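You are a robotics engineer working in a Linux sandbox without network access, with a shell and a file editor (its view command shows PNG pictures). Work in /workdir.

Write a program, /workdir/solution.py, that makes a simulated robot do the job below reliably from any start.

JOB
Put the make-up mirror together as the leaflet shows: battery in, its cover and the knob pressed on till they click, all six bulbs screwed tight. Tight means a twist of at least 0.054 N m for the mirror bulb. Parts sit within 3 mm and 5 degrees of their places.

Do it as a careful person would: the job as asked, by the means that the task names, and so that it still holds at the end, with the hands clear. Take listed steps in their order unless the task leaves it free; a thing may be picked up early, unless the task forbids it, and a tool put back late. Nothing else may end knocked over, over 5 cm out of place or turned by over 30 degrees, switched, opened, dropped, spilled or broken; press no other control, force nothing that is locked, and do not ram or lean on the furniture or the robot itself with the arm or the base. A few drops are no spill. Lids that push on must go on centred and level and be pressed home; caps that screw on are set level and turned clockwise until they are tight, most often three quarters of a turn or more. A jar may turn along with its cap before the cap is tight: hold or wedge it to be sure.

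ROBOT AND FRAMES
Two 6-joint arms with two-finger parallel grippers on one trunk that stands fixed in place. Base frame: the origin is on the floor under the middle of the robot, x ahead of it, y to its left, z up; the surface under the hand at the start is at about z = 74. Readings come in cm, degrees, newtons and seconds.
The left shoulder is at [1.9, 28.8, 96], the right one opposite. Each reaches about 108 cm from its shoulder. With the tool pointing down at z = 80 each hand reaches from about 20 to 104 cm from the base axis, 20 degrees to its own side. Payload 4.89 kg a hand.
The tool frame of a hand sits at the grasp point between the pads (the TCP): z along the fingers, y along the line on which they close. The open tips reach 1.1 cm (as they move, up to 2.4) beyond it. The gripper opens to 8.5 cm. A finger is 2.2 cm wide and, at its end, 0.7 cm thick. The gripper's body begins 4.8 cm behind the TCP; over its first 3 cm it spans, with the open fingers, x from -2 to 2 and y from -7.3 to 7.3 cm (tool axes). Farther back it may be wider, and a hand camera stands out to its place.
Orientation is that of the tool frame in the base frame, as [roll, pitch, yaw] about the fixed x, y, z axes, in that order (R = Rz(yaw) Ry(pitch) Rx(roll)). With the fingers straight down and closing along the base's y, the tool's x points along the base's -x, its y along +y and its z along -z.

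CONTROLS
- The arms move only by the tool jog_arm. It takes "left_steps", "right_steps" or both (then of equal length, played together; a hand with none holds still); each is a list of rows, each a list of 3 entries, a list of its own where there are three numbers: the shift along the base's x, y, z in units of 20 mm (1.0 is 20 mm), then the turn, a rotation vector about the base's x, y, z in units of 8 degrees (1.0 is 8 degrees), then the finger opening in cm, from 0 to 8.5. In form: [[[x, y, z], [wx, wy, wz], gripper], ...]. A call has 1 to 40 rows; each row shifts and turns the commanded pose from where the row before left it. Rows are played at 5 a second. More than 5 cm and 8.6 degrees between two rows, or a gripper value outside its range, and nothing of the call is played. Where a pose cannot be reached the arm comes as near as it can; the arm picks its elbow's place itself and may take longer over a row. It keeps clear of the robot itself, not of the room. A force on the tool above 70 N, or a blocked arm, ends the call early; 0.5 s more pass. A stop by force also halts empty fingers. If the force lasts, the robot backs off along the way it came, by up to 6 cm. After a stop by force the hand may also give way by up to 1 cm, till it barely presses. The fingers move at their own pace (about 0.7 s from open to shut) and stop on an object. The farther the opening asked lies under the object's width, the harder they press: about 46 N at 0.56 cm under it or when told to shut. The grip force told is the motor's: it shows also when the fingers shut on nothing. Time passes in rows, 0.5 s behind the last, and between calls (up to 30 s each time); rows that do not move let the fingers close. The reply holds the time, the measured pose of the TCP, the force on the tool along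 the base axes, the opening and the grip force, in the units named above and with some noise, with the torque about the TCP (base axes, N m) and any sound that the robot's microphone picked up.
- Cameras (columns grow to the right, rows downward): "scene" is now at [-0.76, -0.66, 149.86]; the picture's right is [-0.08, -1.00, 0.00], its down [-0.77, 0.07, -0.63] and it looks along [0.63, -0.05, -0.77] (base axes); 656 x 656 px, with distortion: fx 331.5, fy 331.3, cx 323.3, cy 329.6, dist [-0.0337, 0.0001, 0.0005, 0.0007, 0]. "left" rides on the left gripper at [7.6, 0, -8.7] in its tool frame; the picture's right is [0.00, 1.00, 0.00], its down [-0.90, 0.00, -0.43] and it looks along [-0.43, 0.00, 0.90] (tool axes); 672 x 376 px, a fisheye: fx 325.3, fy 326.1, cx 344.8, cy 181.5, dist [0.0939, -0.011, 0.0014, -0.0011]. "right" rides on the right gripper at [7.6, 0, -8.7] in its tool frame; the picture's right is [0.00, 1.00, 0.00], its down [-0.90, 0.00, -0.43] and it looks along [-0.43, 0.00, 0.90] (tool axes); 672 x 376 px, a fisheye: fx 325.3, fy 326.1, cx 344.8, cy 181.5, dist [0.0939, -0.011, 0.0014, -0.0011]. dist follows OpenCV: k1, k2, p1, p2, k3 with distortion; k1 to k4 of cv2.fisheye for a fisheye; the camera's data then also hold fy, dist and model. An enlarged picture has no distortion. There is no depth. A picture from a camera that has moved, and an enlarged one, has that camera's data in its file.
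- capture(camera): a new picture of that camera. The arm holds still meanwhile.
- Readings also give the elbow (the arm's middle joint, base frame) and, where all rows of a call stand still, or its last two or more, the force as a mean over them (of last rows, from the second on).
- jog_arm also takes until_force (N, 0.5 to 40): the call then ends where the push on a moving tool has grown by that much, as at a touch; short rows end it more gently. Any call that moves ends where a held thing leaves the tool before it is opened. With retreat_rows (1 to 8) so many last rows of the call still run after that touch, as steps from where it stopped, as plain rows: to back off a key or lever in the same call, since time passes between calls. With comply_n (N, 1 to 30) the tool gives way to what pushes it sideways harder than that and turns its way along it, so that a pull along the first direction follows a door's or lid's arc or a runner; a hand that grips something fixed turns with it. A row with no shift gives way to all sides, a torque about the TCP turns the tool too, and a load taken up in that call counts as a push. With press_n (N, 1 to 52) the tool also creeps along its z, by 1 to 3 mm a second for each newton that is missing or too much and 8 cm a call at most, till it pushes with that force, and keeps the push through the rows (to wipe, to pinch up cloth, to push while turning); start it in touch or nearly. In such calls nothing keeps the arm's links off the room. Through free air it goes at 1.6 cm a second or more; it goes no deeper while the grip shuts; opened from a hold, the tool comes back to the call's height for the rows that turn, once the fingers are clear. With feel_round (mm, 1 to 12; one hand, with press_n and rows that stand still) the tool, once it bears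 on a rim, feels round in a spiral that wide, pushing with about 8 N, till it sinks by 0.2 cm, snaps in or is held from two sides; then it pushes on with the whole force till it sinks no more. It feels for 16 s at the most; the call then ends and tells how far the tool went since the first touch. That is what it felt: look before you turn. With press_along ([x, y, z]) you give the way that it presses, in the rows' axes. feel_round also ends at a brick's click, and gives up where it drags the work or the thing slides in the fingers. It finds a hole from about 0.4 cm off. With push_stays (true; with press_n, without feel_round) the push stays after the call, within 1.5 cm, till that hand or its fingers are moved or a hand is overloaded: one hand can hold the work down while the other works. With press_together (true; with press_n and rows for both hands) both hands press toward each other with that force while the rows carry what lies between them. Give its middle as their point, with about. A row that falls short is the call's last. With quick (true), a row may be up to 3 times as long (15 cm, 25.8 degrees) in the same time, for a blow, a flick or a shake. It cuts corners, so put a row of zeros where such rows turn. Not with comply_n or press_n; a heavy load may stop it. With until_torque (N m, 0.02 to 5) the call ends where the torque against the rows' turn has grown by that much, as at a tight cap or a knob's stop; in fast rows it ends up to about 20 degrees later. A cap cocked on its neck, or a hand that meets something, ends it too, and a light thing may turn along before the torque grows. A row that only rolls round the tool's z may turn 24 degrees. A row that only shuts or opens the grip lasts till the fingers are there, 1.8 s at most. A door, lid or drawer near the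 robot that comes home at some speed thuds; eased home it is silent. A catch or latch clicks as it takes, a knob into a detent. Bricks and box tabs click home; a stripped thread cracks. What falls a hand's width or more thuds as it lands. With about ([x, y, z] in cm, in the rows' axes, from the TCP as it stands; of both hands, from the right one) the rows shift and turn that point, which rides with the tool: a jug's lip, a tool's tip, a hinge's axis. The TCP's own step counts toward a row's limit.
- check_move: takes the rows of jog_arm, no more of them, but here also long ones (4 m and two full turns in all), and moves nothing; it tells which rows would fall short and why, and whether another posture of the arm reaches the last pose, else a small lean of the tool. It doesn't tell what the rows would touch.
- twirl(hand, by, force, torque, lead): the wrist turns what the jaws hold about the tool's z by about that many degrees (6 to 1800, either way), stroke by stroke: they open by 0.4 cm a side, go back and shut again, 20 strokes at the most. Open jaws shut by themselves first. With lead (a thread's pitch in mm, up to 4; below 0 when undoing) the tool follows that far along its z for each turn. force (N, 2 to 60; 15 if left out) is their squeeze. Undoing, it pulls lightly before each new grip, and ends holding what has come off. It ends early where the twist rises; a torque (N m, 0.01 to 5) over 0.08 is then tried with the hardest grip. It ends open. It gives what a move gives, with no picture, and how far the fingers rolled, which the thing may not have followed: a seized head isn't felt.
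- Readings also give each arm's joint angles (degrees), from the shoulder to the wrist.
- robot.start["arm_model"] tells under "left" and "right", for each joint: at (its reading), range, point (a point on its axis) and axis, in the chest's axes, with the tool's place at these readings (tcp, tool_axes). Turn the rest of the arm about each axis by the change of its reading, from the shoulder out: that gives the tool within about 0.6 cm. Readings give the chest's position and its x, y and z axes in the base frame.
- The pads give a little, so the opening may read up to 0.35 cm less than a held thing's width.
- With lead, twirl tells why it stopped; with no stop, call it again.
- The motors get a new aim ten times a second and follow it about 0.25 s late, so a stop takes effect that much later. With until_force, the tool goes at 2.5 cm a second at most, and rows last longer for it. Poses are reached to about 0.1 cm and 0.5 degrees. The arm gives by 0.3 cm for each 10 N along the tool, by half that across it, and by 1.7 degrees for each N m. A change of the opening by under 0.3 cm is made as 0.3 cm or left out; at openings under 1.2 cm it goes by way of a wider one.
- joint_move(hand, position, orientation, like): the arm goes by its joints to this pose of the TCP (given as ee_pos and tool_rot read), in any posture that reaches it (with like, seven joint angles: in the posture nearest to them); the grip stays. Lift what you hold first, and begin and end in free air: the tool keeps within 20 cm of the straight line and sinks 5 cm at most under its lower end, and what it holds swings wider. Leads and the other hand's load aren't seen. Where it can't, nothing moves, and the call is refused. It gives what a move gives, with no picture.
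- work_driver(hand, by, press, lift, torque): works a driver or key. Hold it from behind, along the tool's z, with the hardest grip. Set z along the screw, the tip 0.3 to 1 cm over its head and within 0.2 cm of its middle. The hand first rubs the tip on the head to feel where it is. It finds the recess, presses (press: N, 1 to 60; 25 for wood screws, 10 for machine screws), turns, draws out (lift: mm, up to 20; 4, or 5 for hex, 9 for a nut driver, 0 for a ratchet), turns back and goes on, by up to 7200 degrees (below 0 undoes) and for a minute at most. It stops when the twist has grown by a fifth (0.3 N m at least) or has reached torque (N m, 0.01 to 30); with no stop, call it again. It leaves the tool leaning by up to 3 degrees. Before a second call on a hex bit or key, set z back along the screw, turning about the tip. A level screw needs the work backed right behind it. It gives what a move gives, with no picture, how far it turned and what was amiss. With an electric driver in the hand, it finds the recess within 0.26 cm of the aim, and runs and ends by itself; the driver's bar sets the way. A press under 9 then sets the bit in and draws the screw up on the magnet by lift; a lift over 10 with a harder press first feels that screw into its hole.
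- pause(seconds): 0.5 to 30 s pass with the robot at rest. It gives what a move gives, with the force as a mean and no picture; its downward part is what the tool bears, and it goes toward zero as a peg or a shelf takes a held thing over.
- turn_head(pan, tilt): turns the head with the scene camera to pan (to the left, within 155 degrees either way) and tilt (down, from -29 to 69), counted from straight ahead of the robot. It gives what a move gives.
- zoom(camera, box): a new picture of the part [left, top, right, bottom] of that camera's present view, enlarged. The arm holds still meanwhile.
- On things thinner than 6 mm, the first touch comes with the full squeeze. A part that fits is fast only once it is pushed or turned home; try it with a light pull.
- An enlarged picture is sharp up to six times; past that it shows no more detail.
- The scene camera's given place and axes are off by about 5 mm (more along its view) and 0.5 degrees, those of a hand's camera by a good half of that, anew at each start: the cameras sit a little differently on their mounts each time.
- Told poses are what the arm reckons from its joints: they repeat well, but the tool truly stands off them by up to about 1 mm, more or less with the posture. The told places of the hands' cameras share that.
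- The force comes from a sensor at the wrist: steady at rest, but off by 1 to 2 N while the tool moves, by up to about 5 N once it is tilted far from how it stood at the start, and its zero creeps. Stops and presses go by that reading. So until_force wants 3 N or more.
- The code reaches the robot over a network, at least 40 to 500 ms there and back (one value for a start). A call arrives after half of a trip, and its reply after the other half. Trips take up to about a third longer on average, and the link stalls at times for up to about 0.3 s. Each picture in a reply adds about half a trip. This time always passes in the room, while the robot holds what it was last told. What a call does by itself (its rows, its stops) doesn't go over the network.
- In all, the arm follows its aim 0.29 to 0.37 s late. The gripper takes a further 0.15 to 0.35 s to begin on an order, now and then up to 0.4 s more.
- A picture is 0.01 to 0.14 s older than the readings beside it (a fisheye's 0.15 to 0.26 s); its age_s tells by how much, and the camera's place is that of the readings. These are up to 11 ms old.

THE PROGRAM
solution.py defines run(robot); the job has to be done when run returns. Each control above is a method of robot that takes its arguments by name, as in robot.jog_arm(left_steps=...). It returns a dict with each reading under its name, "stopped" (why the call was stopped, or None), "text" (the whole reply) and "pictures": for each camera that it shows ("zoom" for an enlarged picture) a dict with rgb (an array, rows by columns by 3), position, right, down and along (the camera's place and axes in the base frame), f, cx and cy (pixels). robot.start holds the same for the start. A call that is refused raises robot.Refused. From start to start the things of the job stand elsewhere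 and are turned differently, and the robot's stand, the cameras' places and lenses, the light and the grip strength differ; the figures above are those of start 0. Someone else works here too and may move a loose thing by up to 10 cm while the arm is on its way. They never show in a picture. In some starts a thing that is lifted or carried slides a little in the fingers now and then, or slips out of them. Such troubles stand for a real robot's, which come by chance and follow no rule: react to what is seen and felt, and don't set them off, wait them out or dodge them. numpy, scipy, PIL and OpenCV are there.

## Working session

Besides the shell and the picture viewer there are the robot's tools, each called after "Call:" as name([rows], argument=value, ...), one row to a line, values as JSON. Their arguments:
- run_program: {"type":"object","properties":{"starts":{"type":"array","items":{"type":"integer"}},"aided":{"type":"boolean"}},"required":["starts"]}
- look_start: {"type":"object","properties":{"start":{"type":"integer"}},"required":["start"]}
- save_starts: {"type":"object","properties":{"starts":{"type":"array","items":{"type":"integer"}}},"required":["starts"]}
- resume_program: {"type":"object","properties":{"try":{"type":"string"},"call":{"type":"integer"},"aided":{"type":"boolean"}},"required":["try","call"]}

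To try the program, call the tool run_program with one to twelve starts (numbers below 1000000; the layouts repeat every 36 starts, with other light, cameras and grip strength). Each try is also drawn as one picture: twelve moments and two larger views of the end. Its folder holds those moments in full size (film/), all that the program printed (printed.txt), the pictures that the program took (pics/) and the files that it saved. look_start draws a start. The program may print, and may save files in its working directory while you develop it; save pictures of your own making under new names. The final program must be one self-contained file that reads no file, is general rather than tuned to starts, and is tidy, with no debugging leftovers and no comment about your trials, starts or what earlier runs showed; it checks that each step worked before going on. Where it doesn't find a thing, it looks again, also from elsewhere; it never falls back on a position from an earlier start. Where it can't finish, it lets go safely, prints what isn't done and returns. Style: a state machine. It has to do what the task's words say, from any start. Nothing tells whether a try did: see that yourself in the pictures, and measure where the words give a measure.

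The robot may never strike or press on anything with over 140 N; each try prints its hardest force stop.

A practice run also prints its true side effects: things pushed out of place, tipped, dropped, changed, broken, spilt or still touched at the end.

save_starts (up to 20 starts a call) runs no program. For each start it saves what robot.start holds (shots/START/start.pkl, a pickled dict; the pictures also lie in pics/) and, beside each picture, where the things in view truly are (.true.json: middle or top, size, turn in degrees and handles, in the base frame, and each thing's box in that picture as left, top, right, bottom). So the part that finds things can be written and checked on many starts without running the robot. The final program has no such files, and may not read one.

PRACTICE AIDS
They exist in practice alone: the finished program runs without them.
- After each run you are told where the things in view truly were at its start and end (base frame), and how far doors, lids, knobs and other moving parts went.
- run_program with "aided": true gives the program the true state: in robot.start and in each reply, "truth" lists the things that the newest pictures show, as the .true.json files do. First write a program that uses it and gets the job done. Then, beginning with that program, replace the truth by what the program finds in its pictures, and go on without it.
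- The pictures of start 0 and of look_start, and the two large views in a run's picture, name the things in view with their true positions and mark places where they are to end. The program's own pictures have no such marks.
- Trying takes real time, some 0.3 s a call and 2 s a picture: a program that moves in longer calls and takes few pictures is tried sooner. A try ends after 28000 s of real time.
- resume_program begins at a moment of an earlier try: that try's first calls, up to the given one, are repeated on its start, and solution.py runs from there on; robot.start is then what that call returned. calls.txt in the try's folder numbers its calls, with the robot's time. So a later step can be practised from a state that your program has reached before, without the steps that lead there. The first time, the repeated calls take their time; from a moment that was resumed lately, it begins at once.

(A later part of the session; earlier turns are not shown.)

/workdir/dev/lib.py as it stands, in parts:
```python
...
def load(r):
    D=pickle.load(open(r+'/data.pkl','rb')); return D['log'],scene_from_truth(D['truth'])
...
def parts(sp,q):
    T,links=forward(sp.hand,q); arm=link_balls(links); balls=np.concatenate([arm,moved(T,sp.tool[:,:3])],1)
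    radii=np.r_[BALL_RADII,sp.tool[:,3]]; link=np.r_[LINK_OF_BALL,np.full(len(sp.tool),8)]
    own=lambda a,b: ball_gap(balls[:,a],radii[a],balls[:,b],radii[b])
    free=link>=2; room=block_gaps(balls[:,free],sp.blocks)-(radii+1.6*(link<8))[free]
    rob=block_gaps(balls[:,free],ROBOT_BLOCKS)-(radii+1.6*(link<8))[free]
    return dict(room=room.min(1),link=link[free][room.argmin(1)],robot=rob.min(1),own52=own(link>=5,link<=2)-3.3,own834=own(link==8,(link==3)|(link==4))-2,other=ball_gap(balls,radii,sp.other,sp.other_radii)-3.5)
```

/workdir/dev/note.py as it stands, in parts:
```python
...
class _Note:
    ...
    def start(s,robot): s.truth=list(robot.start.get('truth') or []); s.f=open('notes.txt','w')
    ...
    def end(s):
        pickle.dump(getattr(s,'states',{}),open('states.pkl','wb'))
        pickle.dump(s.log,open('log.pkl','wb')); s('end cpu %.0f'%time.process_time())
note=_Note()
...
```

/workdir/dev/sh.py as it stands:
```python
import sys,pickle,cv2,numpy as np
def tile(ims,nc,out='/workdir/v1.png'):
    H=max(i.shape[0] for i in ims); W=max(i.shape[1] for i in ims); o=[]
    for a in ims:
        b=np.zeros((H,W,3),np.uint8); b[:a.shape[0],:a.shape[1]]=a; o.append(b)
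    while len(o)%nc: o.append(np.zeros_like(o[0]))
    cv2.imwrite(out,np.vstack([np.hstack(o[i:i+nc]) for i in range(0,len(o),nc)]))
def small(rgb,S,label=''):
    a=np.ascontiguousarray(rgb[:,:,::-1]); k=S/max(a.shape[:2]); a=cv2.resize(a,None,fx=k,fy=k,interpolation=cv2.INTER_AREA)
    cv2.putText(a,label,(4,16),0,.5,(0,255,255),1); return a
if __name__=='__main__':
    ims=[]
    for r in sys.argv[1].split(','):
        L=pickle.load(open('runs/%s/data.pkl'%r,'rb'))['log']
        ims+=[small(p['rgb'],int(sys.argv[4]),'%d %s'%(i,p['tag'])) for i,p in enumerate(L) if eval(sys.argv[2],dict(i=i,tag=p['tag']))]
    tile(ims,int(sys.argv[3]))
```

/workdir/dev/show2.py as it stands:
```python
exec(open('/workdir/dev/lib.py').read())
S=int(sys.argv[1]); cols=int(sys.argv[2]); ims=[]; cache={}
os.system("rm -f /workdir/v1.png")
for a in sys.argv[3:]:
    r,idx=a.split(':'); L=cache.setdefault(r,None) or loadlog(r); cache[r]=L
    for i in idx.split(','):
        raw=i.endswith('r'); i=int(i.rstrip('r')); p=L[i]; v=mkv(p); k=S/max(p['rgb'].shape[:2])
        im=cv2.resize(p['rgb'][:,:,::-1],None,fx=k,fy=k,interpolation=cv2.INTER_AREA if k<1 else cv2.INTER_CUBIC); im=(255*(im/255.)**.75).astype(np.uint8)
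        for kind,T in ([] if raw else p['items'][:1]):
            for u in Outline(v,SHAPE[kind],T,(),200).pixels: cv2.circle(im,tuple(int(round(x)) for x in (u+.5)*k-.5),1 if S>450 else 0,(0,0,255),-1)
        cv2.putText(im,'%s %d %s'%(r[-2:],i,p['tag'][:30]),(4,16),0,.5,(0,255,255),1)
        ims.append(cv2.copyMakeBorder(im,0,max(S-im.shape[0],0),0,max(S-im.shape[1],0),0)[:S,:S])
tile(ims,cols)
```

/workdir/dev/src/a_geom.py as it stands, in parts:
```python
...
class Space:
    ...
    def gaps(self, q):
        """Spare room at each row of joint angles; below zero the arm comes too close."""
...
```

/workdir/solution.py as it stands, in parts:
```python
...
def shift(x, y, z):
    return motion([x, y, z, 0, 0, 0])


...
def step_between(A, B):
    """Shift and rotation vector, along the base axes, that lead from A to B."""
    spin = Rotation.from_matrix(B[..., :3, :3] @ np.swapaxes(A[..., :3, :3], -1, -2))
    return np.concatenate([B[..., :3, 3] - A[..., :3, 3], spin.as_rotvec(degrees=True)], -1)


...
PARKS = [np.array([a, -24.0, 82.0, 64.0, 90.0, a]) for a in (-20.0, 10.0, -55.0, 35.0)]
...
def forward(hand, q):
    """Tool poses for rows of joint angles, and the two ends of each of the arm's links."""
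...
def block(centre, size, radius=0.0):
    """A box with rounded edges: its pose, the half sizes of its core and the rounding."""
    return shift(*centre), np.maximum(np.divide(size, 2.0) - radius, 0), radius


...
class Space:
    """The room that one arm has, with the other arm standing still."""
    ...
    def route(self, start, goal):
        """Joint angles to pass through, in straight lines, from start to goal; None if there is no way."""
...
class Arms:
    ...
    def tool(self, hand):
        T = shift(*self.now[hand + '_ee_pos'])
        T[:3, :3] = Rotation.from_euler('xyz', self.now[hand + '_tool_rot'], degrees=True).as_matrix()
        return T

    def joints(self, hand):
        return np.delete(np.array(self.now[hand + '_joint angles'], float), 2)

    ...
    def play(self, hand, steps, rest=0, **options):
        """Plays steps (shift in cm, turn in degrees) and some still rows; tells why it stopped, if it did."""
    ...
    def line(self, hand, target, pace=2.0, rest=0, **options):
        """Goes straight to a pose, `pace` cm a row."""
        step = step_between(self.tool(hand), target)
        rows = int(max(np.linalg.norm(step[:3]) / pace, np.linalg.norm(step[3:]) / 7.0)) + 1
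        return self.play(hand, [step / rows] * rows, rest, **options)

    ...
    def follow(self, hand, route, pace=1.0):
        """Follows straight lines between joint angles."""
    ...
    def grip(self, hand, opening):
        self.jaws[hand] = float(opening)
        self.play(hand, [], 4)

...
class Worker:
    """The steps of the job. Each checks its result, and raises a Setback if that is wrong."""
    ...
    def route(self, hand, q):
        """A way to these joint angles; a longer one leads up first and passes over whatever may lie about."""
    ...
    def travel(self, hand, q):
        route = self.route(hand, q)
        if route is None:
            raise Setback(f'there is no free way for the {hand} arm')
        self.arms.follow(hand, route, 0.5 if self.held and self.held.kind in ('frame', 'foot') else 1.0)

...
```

```bash
cd /workdir; p(){ echo "== $1"; grep -B$3 -A$4 "$2" runs/018_start$1/notes.txt | grep -v "recog" | cut -c1-175; }; p 11 "SETBACK insert_battery" 3 5; p 13 "SETBACK press_cover" 3 6; p 13 "met something" 2 4; p 6 "could not be brought" 22 1; p 17 "could not be brought" 8 3; grep -h "lowered.*fra\|felt" runs/018*/notes.txt | cut -c1-130
```

```text
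== 11
76 c36 take battery left 0.27 0.00 1.00 -20.00 seat
87 c40 again battery 0.87 [0.18 0.07 0.00 0.00 0.00 0.09] |bat err [0.04 0.01 0.00] tilt 0/0 #14
95 c43 gripped battery 3.20 38.60 [1.20 0.40 1.20]
98 c44 SETBACK insert_battery the battery is no longer held
105 c47 survey [-2.71 -19.01] #15
105 c48 take battery left 0.25 0.00 1.00 -20.00 seat
114 c52 again battery 0.85 [-0.11 0.02 0.00 0.00 0.00 0.14] |bat err [0.08 0.06 0.00] tilt 0/0 #17
125 c57 gripped battery 3.20 38.50 [0.10 0.00 4.90]
== 13
126 c58 take cover left 0.36 0.00 1.00 -20.00 seat
133 c61 again cover 0.87 [0.24 0.11 0.00 0.00 0.00 0.03] |cov err [0.15 0.12 0.05] tilt 0/0 #19
140 c64 gripped cover 4.68 41.30 [0.50 0.00 0.30]
145 c66 SETBACK press_cover the left hand was stopped on its way: stopped in row 8 (left hand): the held thing left the tool; the commanded pose is now the measured one
145 c66 SETBACK recover the cover is no longer held
150 c69 survey [15.29 -10.99] #20
150 c70 take cover left 0.30 0.00 1.00 -20.00 seat
159 c74 again cover 0.88 [-0.07 0.03 0.00 0.00 0.00 0.03] |cov err [0.08 0.14 0.05] tilt 0/0 #22
166 c77 gripped cover 4.64 41.50 [-0.10 -0.80 0.70]
== 13
357 c163 take bulb left 0.80 0.40 1.00 -20.00 ('ring', 3)
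367 c166 again bulb 0.76 [0.86 0.04 0.06 4.98 1.83 -0.53] |bul err [0.01 0.22 -0.06] tilt 90/87 #40
374 c169 SETBACK stand_bulbs the bulb lies differently: the fingers met something
380 c172 survey [1.31 -11.75] #41
380 c173 take bulb left 0.88 0.35 1.00 -20.00 ('ring', 5)
390 c177 again bulb 0.72 [0.11 -0.29 -0.15 -2.72 -5.27 0.37] |bul err [0.08 0.13 -0.04] tilt 91/90 #43
== 6
323 c137 again bulb 0.71 [-0.04 0.00 0.15 0.05 -1.70 1.28] |bul err [0.02 0.05 0.06] tilt 69/65 #32
332 c140 gripped bulb 3.36 20.40 [-1.00 0.30 0.80]
339 c143 held bulb 0.51 0.51 [-0.06 0.03 -0.02 -0.20 2.37 0.33] [-0.06 0.03 -0.01 -0.17 2.60 0.36] |bul err [-0.00 0.06 0.03] tilt 3/2 |bul err [-0.00 0.06 0.03] tilt 3/2 #33
339 c143 base board 0.78 [0.08 0.05 0.00 0.00 0.00 -0.02] #34
346 c147 above [0.50 -0.40 1.40] |bul err [0.03 0.01 -0.00] tilt 1/0
348 c148 lowered 1.01 [0.50 -1.70 1.60] [] |bul err [0.03 0.00 0.09] tilt 1/0
352 c151 held bulb 0.55 0.55 [-0.01 -0.00 0.01 0.17 0.20 -0.25] [-0.02 -0.00 0.02 0.21 0.27 -0.21] |bul err [0.02 0.09 0.05] tilt 1/0 |bul err [0.03 0.09 0.05] tilt 1/0 #35
352 c151 base board 0.76 [-0.00 -0.01 0.00 0.00 0.00 0.04] #36
358 c155 above [1.20 -0.70 0.80] |bul err [-0.01 -0.00 -0.01] tilt 1/0
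360 c156 lowered 0.99 [0.50 -0.70 1.20] [] |bul err [0.01 0.05 0.07] tilt 1/0
364 c159 held bulb 0.56 0.56 [-0.02 0.04 0.01 0.15 0.35 0.40] [-0.03 0.04 0.02 0.16 0.44 0.42] |bul err [0.10 0.03 -0.01] tilt 1/0 |bul err [0.10 0.02 -0.01] tilt 1/0 #37
364 c159 base board 0.77 [0.04 0.00 0.00 0.00 0.00 -0.04] #38
371 c163 above [1.40 -1.00 0.30] |bul err [0.04 -0.03 0.09] tilt 0/0
373 c164 lowered 1.05 [0.70 -0.90 1.10] [] |bul err [0.07 0.06 0.03] tilt 0/0
377 c167 held bulb 0.57 0.57 [0.02 -0.01 -0.03 0.22 -0.14 -0.10] [0.03 -0.01 -0.03 0.19 -0.23 -0.14] |bul err [0.06 0.05 0.04] tilt 1/0 |bul err [0.06 0.06 0.04] tilt 1/0 #39
377 c167 base board 0.75 [-0.01 -0.01 0.00 0.00 0.00 0.02] #40
383 c171 above [0.80 -0.60 1.30] |bul err [0.08 0.08 0.06] tilt 1/0
386 c172 lowered 1.03 [0.50 -1.40 1.20] [] |bul err [0.07 0.09 0.01] tilt 1/0
389 c175 held bulb 0.56 0.56 [-0.01 0.01 0.02 0.01 -0.17 0.16] [-0.01 0.01 0.03 0.04 -0.10 0.20] |bul err [0.09 0.04 0.00] tilt 0/0 |bul err [0.09 0.03 0.00] tilt 0/0 #41
389 c175 base board 0.77 [0.01 -0.00 0.00 0.00 0.00 -0.01] #42
393 c177 above [1.10 0.00 0.80] |bul err [0.12 0.00 0.05] tilt 1/0
396 c178 lowered 0.98 [1.90 -1.10 1.70] [] |bul err [0.09 0.02 -0.04] tilt 1/0
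398 c179 SETBACK stand_bulbs the bulb could not be brought into its place
400 c181 held bulb 0.56 0.56 [-0.03 -0.01 -0.01 0.12 0.07 -0.10] [-0.03 -0.01 -0.01 0.12 0.08 -0.11] |bul err [0.07 0.05 0.07] tilt 1/0 |bul err [0.07 0.06 0.08] tilt 1/0 #43
== 17
1469 c576 held bulb 0.46 0.46 [-0.02 0.01 -0.00 -0.10 -0.15 0.15] [-0.03 0.01 -0.00 -0.10 -0.13 0.15] |bul err [0.02 0.07 -0.02] tilt 1/0 |bul err [0.02 0.07 -0.02] tilt 1/0 #
1469 c576 base board 0.74 [0.08 -0.02 0.00 0.00 0.00 -0.04] #105
1474 c580 above [-0.10 0.70 -1.30] |bul err [-0.02 0.00 -0.05] tilt 1/0
1476 c581 lowered 0.98 [-0.30 0.60 -0.60] [] |bul err [0.08 0.04 -0.04] tilt 1/0
1480 c584 held bulb 0.48 0.49 [-0.02 0.01 0.01 0.16 0.46 -0.13] [-0.02 0.01 0.01 0.15 0.61 -0.12] |bul err [0.02 0.02 -0.03] tilt 1/0 |bul err [0.03 0.02 -0.03] tilt 1/0 #106
1480 c584 base board 0.75 [-0.03 0.02 0.00 0.00 0.00 0.00] #107
1484 c588 above [-0.70 1.30 -0.50] |bul err [-0.01 0.04 0.01] tilt 1/0
1486 c589 lowered 1.02 [-0.80 1.10 -0.80] [] |bul err [0.04 0.08 0.01] tilt 0/0
1488 c590 SETBACK screw_bulbs the bulb could not be brought into its place
1490 c592 held bulb 0.46 0.46 [0.01 -0.01 -0.01 0.10 -0.10 0.05] [0.01 -0.01 -0.02 0.11 -0.15 0.06] |bul err [-0.00 0.00 -0.01] tilt 0/0 |bul err [-0.01 0.00 -0.01] tilt 0/0 #
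1490 c592 base board 0.76 [0.04 -0.02 0.00 0.00 0.00 -0.02] #109
1495 c596 above [-0.60 1.00 -0.80] |bul err [0.03 0.04 0.01] tilt 1/0
209 c95 felt -0.11 [-0.01 -0.11 -0.11 -0.12 0.01 0.19] [-0.40 -0.60 2.10] [] |kno err [0.02 -0.02 -0.16] tilt 3/0
524 c230 lowered 2.66 [-1.10 -2.00 -2.70] [] |fra err [-0.02 0.14 -0.04] tilt 90/89
528 c231 felt -0.17 [-0.04 0.10 -0.17 -0.59 -0.54 -0.02] [-1.60 -1.90 0.60] [] |fra err [0.01 0.12 -0.08] tilt 91/90
496 c228 lowered 2.83 [-2.80 -0.70 -4.40] [] |fra err [-0.04 -0.06 0.03] tilt 90/89
501 c229 felt -0.35 [-0.07 0.12 -0.35 0.06 -0.38 0.18] [-2.70 -1.00 -1.70] [] |fra err [-0.05 -0.01 -0.04] tilt 90/90
151 c66 felt -0.18 [-0.00 0.05 -0.18 -0.24 -0.01 0.14] [-0.80 -0.10 1.80] [] |bat err [-0.02 0.03 0.02] tilt 0/0
257 c112 felt 0.02 [0.01 -0.13 0.02 0.71 0.18 -0.13] [-0.80 1.80 2.50] [] |kno err [0.06 -0.18 -0.03] tilt 1/0
534 c225 lowered 2.71 [3.10 0.10 0.40] [] |fra err [-0.08 -0.10 0.01] tilt 90/90
559 c226 felt -0.38 [0.04 -0.25 -0.38 -0.25 -0.48 -1.97] [3.50 -1.30 6.00] [] |fra err [-0.09 -0.07 -0.08] tilt 90/90
242 c111 felt 0.03 [0.01 -0.09 0.03 0.91 0.46 0.03] [-1.00 1.00 1.90] [] |kno err [0.12 0.04 -0.02] tilt 1/1
662 c302 lowered 2.80 [-0.80 -1.10 -4.00] [] |fra err [0.02 0.14 0.00] tilt 90/89
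684 c303 felt -0.34 [-0.07 -0.11 -0.34 -0.58 -1.49 1.23] [0.70 -0.70 5.10] [] |fra err [-0.27 0.05 -0.06] tilt 90/91
520 c257 lowered -0.15 [-0.80 2.30 -3.60] [] |fra err [-0.15 -0.09 -0.05] tilt 90/89
125 c59 felt 0.07 [-0.06 0.03 0.07 -0.27 -0.14 -0.24] [-0.30 0.10 0.20] [] |bat err [0.02 0.02 0.07] tilt 2/0
508 c237 lowered 2.74 [-2.50 1.00 -5.40] [] |fra err [-0.06 -0.04 -0.06] tilt 90/90
515 c238 felt -0.38 [-0.10 0.04 -0.38 -0.13 -0.16 -0.20] [-2.20 0.90 -2.00] [] |fra err [-0.14 0.00 -0.08] tilt 90/90
531 c262 lowered 0.04 [0.00 2.70 -7.40] [] |fra err [-0.01 -0.01 0.04] tilt 90/89
180 c94 felt 0.02 [-0.07 -0.13 0.02 0.34 -0.61 0.41] [0.20 1.00 1.50] [] |kno err [0.10 0.04 -0.03] tilt 1/0
552 c265 lowered 2.90 [-3.90 -0.70 -5.50] [] |fra err [-0.03 0.07 0.00] tilt 90/89
558 c266 felt -0.08 [-0.23 -0.14 -0.08 -0.19 -0.47 0.59] [-2.80 1.10 -3.60] [] |fra err [-0.05 0.05 0.02] tilt 90/90
191 c95 felt -0.10 [-0.03 -0.06 -0.10 0.09 -0.34 0.03] [0.10 -0.40 0.70] [] |kno err [0.05 -0.28 -0.15] tilt 2/0
527 c246 lowered 2.79 [0.90 0.20 1.70] [] |fra err [-0.03 -0.14 0.09] tilt 90/90
531 c247 felt -0.05 [0.16 0.04 -0.05 0.40 0.72 -0.21] [-1.40 0.00 1.10] [] |fra err [-0.02 -0.12 0.06] tilt 89/89
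212 c96 felt 0.02 [0.04 0.03 0.02 -0.26 0.11 -0.02] [0.00 -0.20 1.30] [] |kno err [0.02 0.01 -0.03] tilt 0/0
530 c219 lowered 1.51 [-4.10 3.60 -6.00] [] |fra err [-0.06 0.10 -0.09] tilt 90/89
536 c220 felt -1.61 [-0.09 0.01 -1.61 -0.25 0.22 -0.18] [-2.80 4.40 -3.40] [] |fra err [-0.06 0.06 -0.11] tilt 90/90
119 c51 felt -0.20 [0.07 0.04 -0.20 0.12 0.50 0.38] [-0.70 0.60 1.40] [] |bat err [0.02 0.09 -0.00] tilt 0/0
218 c94 felt 0.00 [-0.05 0.00 0.00 0.34 -0.23 0.02] [1.00 -0.10 0.60] [] |kno err [-0.06 0.13 -0.05] tilt 0/0
755 c328 lowered -0.14 [1.00 -0.20 -4.60] [] |fra err [-0.15 -0.01 -0.04] tilt 89/89
423 c207 lowered 3.26 [-0.60 -2.20 -0.80] [] |fra err [-0.12 0.08 -0.04] tilt 90/89
434 c208 felt -0.17 [-0.57 0.47 -0.17 0.33 0.69 -0.10] [-0.50 -1.90 -0.10] [] |fra err [-0.07 0.07 -0.07] tilt 89/89
```

```bash
cd /workdir; for d in runs/018*; do echo -n "$(basename $d): "; grep "take \|lowered.*bul" $d/notes.txt | awk '$3=="take"{t=$5 " " $11; next}{printf "%s%s:%.1f ",substr(t,1,1),substr(t,length(t)-1,1),$4}'; echo; done; python dev/show2.py 660 3 018_start6:36,35 018_start19:11
```

```text
018_start0: r3:0.1 r2:0.1 r5:0.0 r1:0.2 rt:0.0 r0:1.0 r0:0.0 lt:0.0 r1:0.9 r1:1.0 r1:0.9 r1:-0.1 
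018_start1: r2:0.0 r2:0.1 r3:0.0 r0:0.0 r5:1.0 r5:0.1 l4:0.0 
018_start11: l0:0.0 l3:0.0 l5:0.0 l1:0.9 l1:-0.1 
018_start13: l2:0.0 l0:0.9 l0:-0.0 l5:0.0 l1:-0.0 l4:0.9 l4:-0.0 l5:0.9 l5:-0.0 
018_start17: l2:1.0 l2:-0.0 l1:-0.0 l4:0.0 r3:0.0 l4:0.9 l4:1.0 l4:0.9 l4:1.0 l4:1.0 l4:-0.0 
018_start19: l3:0.0 r1:0.0 r2:-0.0 rt:0.0 l2:-0.1 rt:0.1 r4:0.0 
018_start2: r0:1.0 r0:0.0 r3:0.9 r3:-0.0 r5:0.0 lt:0.1 l0:-0.0 rt:0.1 r5:0.1 r2:-0.0 rt:-0.0 r4:0.1 
018_start3: l0:0.0 l5:0.9 l5:0.1 r3:0.0 r2:0.1 lt:0.0 l0:0.9 l0:-0.1 rt:0.0 l1:-0.0 
018_start4: r1:0.0 r0:0.0 r3:0.0 l5:0.0 r2:0.1 l4:0.9 l4:0.1 
018_start5: l5:-0.0 r1:0.1 r0:0.1 r5:0.0 r3:0.0 
018_start6: r5:0.0 r2:1.0 r2:1.0 r2:1.1 r2:1.0 r2:1.0 r2:0.0 l0:0.1 r3:0.0 lt:0.0 l1:1.0 l1:-0.0 
018_start8: r3:0.1 r4:0.1 l3:0.0 l5:0.0 r1:0.1 
```

View /workdir/v1.png

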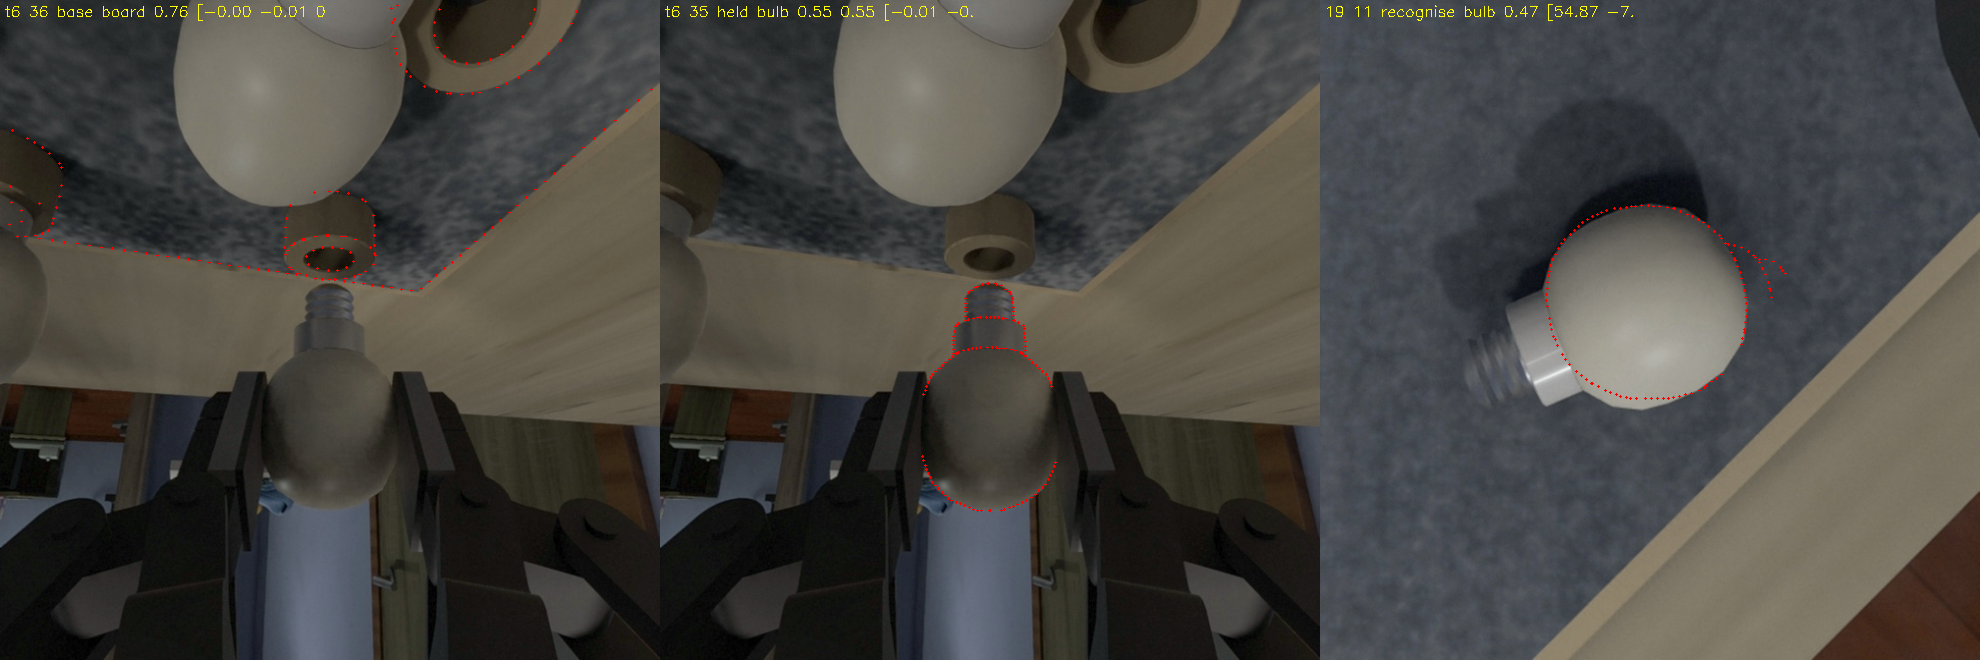

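```bash
cd /workdir; cat > dev/x2.py <<'EOF'
def run(robot):
    note.start(robot); w=Worker(robot); note.worker=w; A=w.arms; h='left'
    w.scene.things=[]
    blk=[block((90,0,45),(140,300,100))]
    def go(q):
        r=Space(h,blk,A.joints('right'),3.4).route(A.joints(h),np.array(q,float)); A.follow(h,r)
    def short(t): return [l for l in t.split('\n') if not l.startswith(('left_','right_','chest','clock','head'))]
    def rows(qs):
        P=forward(h,qs)[0]; S=step_between(np.concatenate([[A.tool(h)],P[:-1]]),P)
        return [[(s[:3]/2).tolist(),(s[3:]/8).tolist(),3.4] for s in S]
    out=[]
    try:
        A.line(h,shift(0,0,6)@A.tool(h)); A.line('right',shift(0,0,6)@A.tool('right'))
        w.travel('right',PARKS[0]); A.grip(h,3.4)
        q0=np.array([43.62,0.23,122.13,47.52,-124.53,132.19]); go(q0); note('at',A.joints(h))
        rng=np.random.default_rng(1)
        q1=np.array([50.28,8.7,96.06,28.29,-158,-72])
        note(short(robot.check_move(left_steps=rows(np.linspace(q0,q1,40)))['text']))
        A.play(h,step_between(forward(h,np.linspace(q0,q1,41))[0][:-1],forward(h,np.linspace(q0,q1,41))[0][1:]))
        note(A.joints(h),A.now['stopped'],short(A.now['text']),list(A.now))
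        A.play(h,(-.2,0,0,0,0,0),1); note(A.joints(h),A.now['stopped'],short(A.now['text']))
        for sign in (-1,1):
            base=np.array([30,-10,110,90,sign*90,0.]); go(base); base=A.joints(h); note('base',base)
            for k in range(150):
                q=base.copy(); q[3]=rng.uniform(-70,265); q[5]=rng.uniform(-168,168); q[4]=sign*rng.uniform(90,115)
                q2=q.copy(); q2[4]=sign*172
                qs=np.vstack([np.linspace(base,q,13)[1:],np.linspace(q,q2,29)[1:]])
                try: t=robot.check_move(left_steps=rows(qs))['text']
                except robot.Refused as e: t='REF '+str(e)
                out.append((qs,t))
                if k<4: note(q,short(t))
    except Setback as e: note('SETBACK',e)
    finally: pickle.dump(out,open('chk.pkl','wb')); note.end()
EOF
cat dev/src/*.py dev/note.py dev/x2.py > solution.py
```

```text
(no output)
```

Call:
run_program(starts=[2], aided=true)

```text
start 2: the program ran to its end; ended at 68 s after 310 calls; force stops 0; side effects: none; picture: runs/019_start2/film.png
truly, at the start (base frame, cm): mirror battery middle [31.9, 1.5, 75.8], turned -114.0 degrees; mirror frame middle [45.0, 37.5, 78.7], turned -90.0 degrees; battery cover middle [40.5, -13.5, 76.0], turned -105.0 degrees; dimmer knob middle [32.7, 10.8, 75.6], turned -179.0 degrees; mirror bulb middle [33.1, -10.0, 76.5], turned -108.0 degrees; mirror bulb middle [36.9, -21.5, 76.5], turned 30.0 degrees; mirror bulb middle [52.9, -12.0, 76.5], turned -7.0 degrees; mirror bulb middle [60.7, 4.2, 76.5], turned -62.0 degrees; mirror bulb middle [58.8, -12.0, 76.5], turned 113.0 degrees; mirror bulb middle [60.0, -20.5, 76.5], turned -106.0 degrees; mirror foot middle [49.5, 13.0, 77.4], turned -90.0 degrees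; mirror leaflet middle [75.8, 13.5, 87.3], turned -91.0 degrees; mirror parts board middle [45.5, 14.0, 76.0], turned -90.0 degrees
truly, at the end (base frame, cm): mirror battery middle [31.9, 1.5, 75.8], turned -114.0 degrees; mirror frame middle [45.0, 37.5, 78.7], turned -90.0 degrees; battery cover middle [40.5, -13.5, 76.0], turned -105.0 degrees; dimmer knob middle [32.7, 10.8, 75.6], turned -179.0 degrees; mirror bulb middle [33.1, -10.0, 76.5], turned -108.0 degrees; mirror bulb middle [36.9, -21.5, 76.5], turned 30.0 degrees; mirror bulb middle [52.9, -12.0, 76.5], turned -7.0 degrees; mirror bulb middle [60.7, 4.2, 76.5], turned -62.0 degrees; mirror bulb middle [58.8, -12.0, 76.5], turned 113.0 degrees; mirror bulb middle [60.0, -20.5, 76.5], turned -106.0 degrees; mirror parts board middle [45.5, 14.0, 76.0], turned -90.0 degrees; mirror foot middle [49.5, 13.0, 77.4], turned -90.0 degrees
```

```bash
cd /workdir; cut -c1-700 runs/019*/notes.txt
```

```text
17 c5 at [43.50 0.00 122.30 47.40 -124.30 132.20]
17 c5 ["left hand would fall short: row 37, 38, 39, 40 (row 37: the arm would meet the robot's body; short by 0.2 cm and 5.0 degrees; another posture of the arm reaches the last pose)"]
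25 c6 [49.50 7.80 99.00 30.40 -154.30 -50.30] None ["left hand out of reach, approached as far as the arm can: row 37 (row 37: the arm would meet the robot's body; short by 0.2 cm and 5.0 degrees)", "left joints allow a turn about the tool's z of: [120.0, -220.0]"] ['stopped', 'text', 'clock', 'left_ee_pos', 'left_tool_rot', 'left_ft_force', 'left_wrist_torque', 'left_opening', 'left_gripper_force', 'left_joint angles', 'left_elbow', 'left hand out of reach, approached as far as the arm can', 'right_ee_pos', 'right_tool_rot', 'right_ft_force', 'right_wrist_torque', 'right_opening', 'right_gripper_force', 'right_joint angles', 'right_elbow', "left joints allow a turn about the tool's z of", '
26 c7 [49.50 7.80 99.00 30.40 -154.30 -50.30] None ["left joints allow a turn about the tool's z of: [120.0, -220.0]"]
30 c8 base [30.00 -10.10 110.10 89.90 -90.00 -0.10]
30 c8 [30.00 -10.10 110.10 101.46 -93.60 151.36] ['every row is in reach']
30 c8 [30.00 -10.10 110.10 247.80 -100.58 -63.22] ["left hand would fall short: row 27, 28, 29, 30, 31, 32, 33, 34, 35, 36, 37, 38, 39, 40 (row 27: the arm would meet the robot's body; short by 1.1 cm and 3.0 degrees; no clear posture reaches the last pose from here; it does with the tool turned by [-2.0, -1.0, -15.0] degrees about the base axes)"]
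30 c8 [30.00 -10.10 110.10 207.28 -103.74 -30.51] ["left hand would fall short: row 11, 12, 13, 14, 15, 16, 17, 18, 19, 20, 21, 22, 23, 24, 25, 26, 27, 28, 29, 30, 31, 32, 33, 34, 35, 36, 37, 38, 39, 40 (row 11: the arm would meet the robot's body; short by 1.5 cm and 3.0 degrees; another posture of the arm reaches the last pose)"]
30 c8 [30.00 -10.10 110.10 -60.77 -103.45 85.18] ["left hand would fall short: row 37, 38, 39, 40 (row 37: the arm would meet the robot's body; short by 1.2 cm and 3.0 degrees; another posture of the arm reaches the last pose)"]
52 c9 base [29.80 -9.90 109.80 89.80 89.80 0.20]
52 c9 [29.80 -9.90 109.80 -14.19 93.93 139.62] ["left hand would fall short: row 19, 20, 21, 22, 23, 24, 25, 26, 27, 28, 29, 30, 31, 32, 33, 34, 35, 36, 37, 38, 39, 40 (row 19: the arm would meet the robot's body; short by 1.2 cm and 3.0 degrees; another posture of the arm reaches the last pose)"]
52 c9 [29.80 -9.90 109.80 183.66 99.03 -62.99] ['left hand would fall short: row 40 (row 40: joint 5 at its end (1 is at the shoulder); short by 0.8 cm and 2.0 degrees; another posture of the arm reaches the last pose)']
52 c9 [29.80 -9.90 109.80 115.50 90.05 143.12] ['left hand would fall short: row 40 (row 40: joint 5 at its end (1 is at the shoulder); short by 0.9 cm and 3.0 degrees; no clear posture reaches the last pose from here; it does with the tool turned by [-6.0, 1.0, -14.0] degrees about the base axes)']
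52 c9 [29.80 -9.90 109.80 -15.63 99.86 73.99] ["left hand would fall short: row 15, 16, 17, 18, 19, 20, 21, 22, 23, 24, 25, 26, 27, 28, 29, 30, 31, 32, 33, 34, 35, 36, 37, 38, 39, 40 (row 15: the arm would meet the robot's body; short by 1.0 cm and 2.0 degrees; another posture of the arm reaches the last pose)"]
52 c9 end cpu 1
```

```bash
cd /workdir; cat > /tmp/a.py <<'EOF'
exec(open('/workdir/dev/lib.py').read())
import re
D=pickle.load(open('/workdir/runs/019_start2/chk.pkl','rb')); sp=Space('left',[],PARKS[0],3.4)
R=[]
for qs,t in D:
    m=re.search(r'\(row (\d+): (.*?);',t)
    if m and 'body' in m.group(2):
        k=int(m.group(1))-1; P=parts(sp,qs[max(k-1,0):k+1]); g=sp.gaps(qs[:k+1])
        R.append([*qs[k][3:],P['own834'][0],P['own834'][-1],P['own52'][-1],P['robot'][-1],g.min(),k])
R=np.array(R); print(len(R),len(D)); R=R[np.argsort(-R[:,7])]; print(R[:45]); print(np.percentile(R[:,7],[0,10,50,90,100]))
print(parts(sp,np.array([49.5,7.8,99,30.4,-154.3,-50.3])))
EOF
python /tmp/a.py
```

```text
188 300
[[  40.46 -156.05   96.91    1.36    1.06   24.22    9.6     1.06   33.  ]
 [ 112.04  157.55   41.86    1.16    0.97   23.68    9.6     0.97   33.  ]
 [ 133.31  155.13   76.8     1.42    0.94   23.74    9.6     0.94   33.  ]
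 [  12.26 -158.3    90.22    1.15    0.91   22.85    9.6     0.91   34.  ]
 [  98.42  159.43 -142.02    1.      0.82   23.69    9.6     0.82   33.  ]
 [ 158.93  157.62  -96.71    1.18    0.81   23.98    9.6     0.81   33.  ]
 [   1.41 -158.6    93.6     1.12    0.8    21.      9.6     0.8    34.  ]
 [  64.38 -155.53  -50.06    1.02    0.8    23.88    9.6     0.8    31.  ]
 [  79.68 -159.49  -43.06    0.95    0.79   23.73    9.6     0.79   34.  ]
 [ 132.97  158.16  -95.74    1.13    0.76   23.74    9.6     0.76   33.  ]
 [  51.5  -160.38   87.63    0.98    0.75   24.05    9.6     0.75   35.  ]
 [  26.35 -158.48   95.01    1.13    0.75   24.45    9.6     0.75   34.  ]
 [  59.9  -157.67   98.      1.14    0.74   23.93    9.6     0.74   33.  ]
 [ 167.65  156.53   75.      1.01    0.66   24.1     9.6     0.66   32.  ]
 [ 145.21  161.72  101.32    0.84    0.65   23.83    9.6     0.65   35.  ]
 [ 101.93  161.81   97.78    0.79    0.64   23.68    9.6     0.64   34.  ]
 [  -4.09 -159.56  -86.19    1.02    0.63   20.09    9.6     0.63   34.  ]
 [ 166.39  156.67 -105.75    0.96    0.62   24.08    9.6     0.62   32.  ]
 [  88.37 -157.87  100.8     0.97    0.59   23.67    9.6     0.59   33.  ]
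 [  19.51 -156.65  -72.85    0.92    0.58   24.08    9.6     0.58   32.  ]
 [ -27.25 -162.29  -93.24    0.79    0.58   16.43    9.6     0.58   35.  ]
 [ 117.55  156.14   60.26    0.88    0.54   23.68    9.6     0.54   33.  ]
 [  -1.84 -158.45  -79.86    0.89    0.53   20.47    9.6     0.53   33.  ]
 [  93.63 -163.57  -96.49    0.72    0.52   23.65    9.6     0.52   36.  ]
 [ 103.47  157.24 -124.8     0.76    0.49   23.68    9.6     0.49   33.  ]
 [ 156.33  157.51   73.79    0.85    0.48   23.95    9.6     0.48   33.  ]
 [ 112.28  157.87   53.28    0.77    0.47   23.68    9.6     0.47   34.  ]
 [  -1.69 -159.78  -49.27    0.65    0.47   20.51    9.6     0.47   34.  ]
 [  46.45  164.95 -140.19    0.59    0.43   24.18    9.6     0.43   36.  ]
 [ 161.58 -143.3   111.9     0.41    0.47   23.68    9.6     0.41   28.  ]
 [ -30.43 -163.46  -46.95    0.52    0.4    16.03    9.6     0.4    36.  ]
 [   2.62 -157.33  -59.78    0.7     0.4    21.19    9.6     0.4    33.  ]
 [ 141.64  165.71  107.42    0.52    0.39   23.8     9.6     0.39   36.  ]
 [ -25.72 -164.12  -38.06    0.66    0.38   16.63    9.6     0.38   36.  ]
 [  35.23 -157.52  -62.82    0.67    0.36   24.3     9.6     0.36   33.  ]
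 [  76.14  166.56  103.16    0.5     0.34   23.81    9.6     0.34   37.  ]
 [ -14.89 -166.71  -41.95    0.49    0.33   18.23    9.6     0.33   37.  ]
 [ 188.18  163.66 -131.38    0.39    0.3    24.42    9.6     0.3    35.  ]
 [  99.53 -161.34   95.79    0.68    0.27   23.63    9.6     0.27   35.  ]
 [ 161.6  -151.4  -108.      0.35    0.27   23.93    9.6     0.27   31.  ]
 [  54.54  162.16 -128.69    0.39    0.23   24.06    9.6     0.23   35.  ]
 [  22.76 -167.87 -114.02    0.22    0.22   24.51    9.6     0.22   37.  ]
 [ 137.81 -161.71  -83.99    0.59    0.21   23.69    9.6     0.21   35.  ]
 [  87.85  158.87   63.12    0.52    0.2    23.73    9.6     0.2    34.  ]
 [  84.38  159.05   63.29    0.43    0.18   23.75    9.6     0.18   33.  ]]
[-8.01 -5.47 -2.07  0.59  1.06]
{'room': array([9.6]), 'link': array([2]), 'robot': array([9.6]), 'own52': array([26.05]), 'own834': array([0.92]), 'other': array([20.17])}
```

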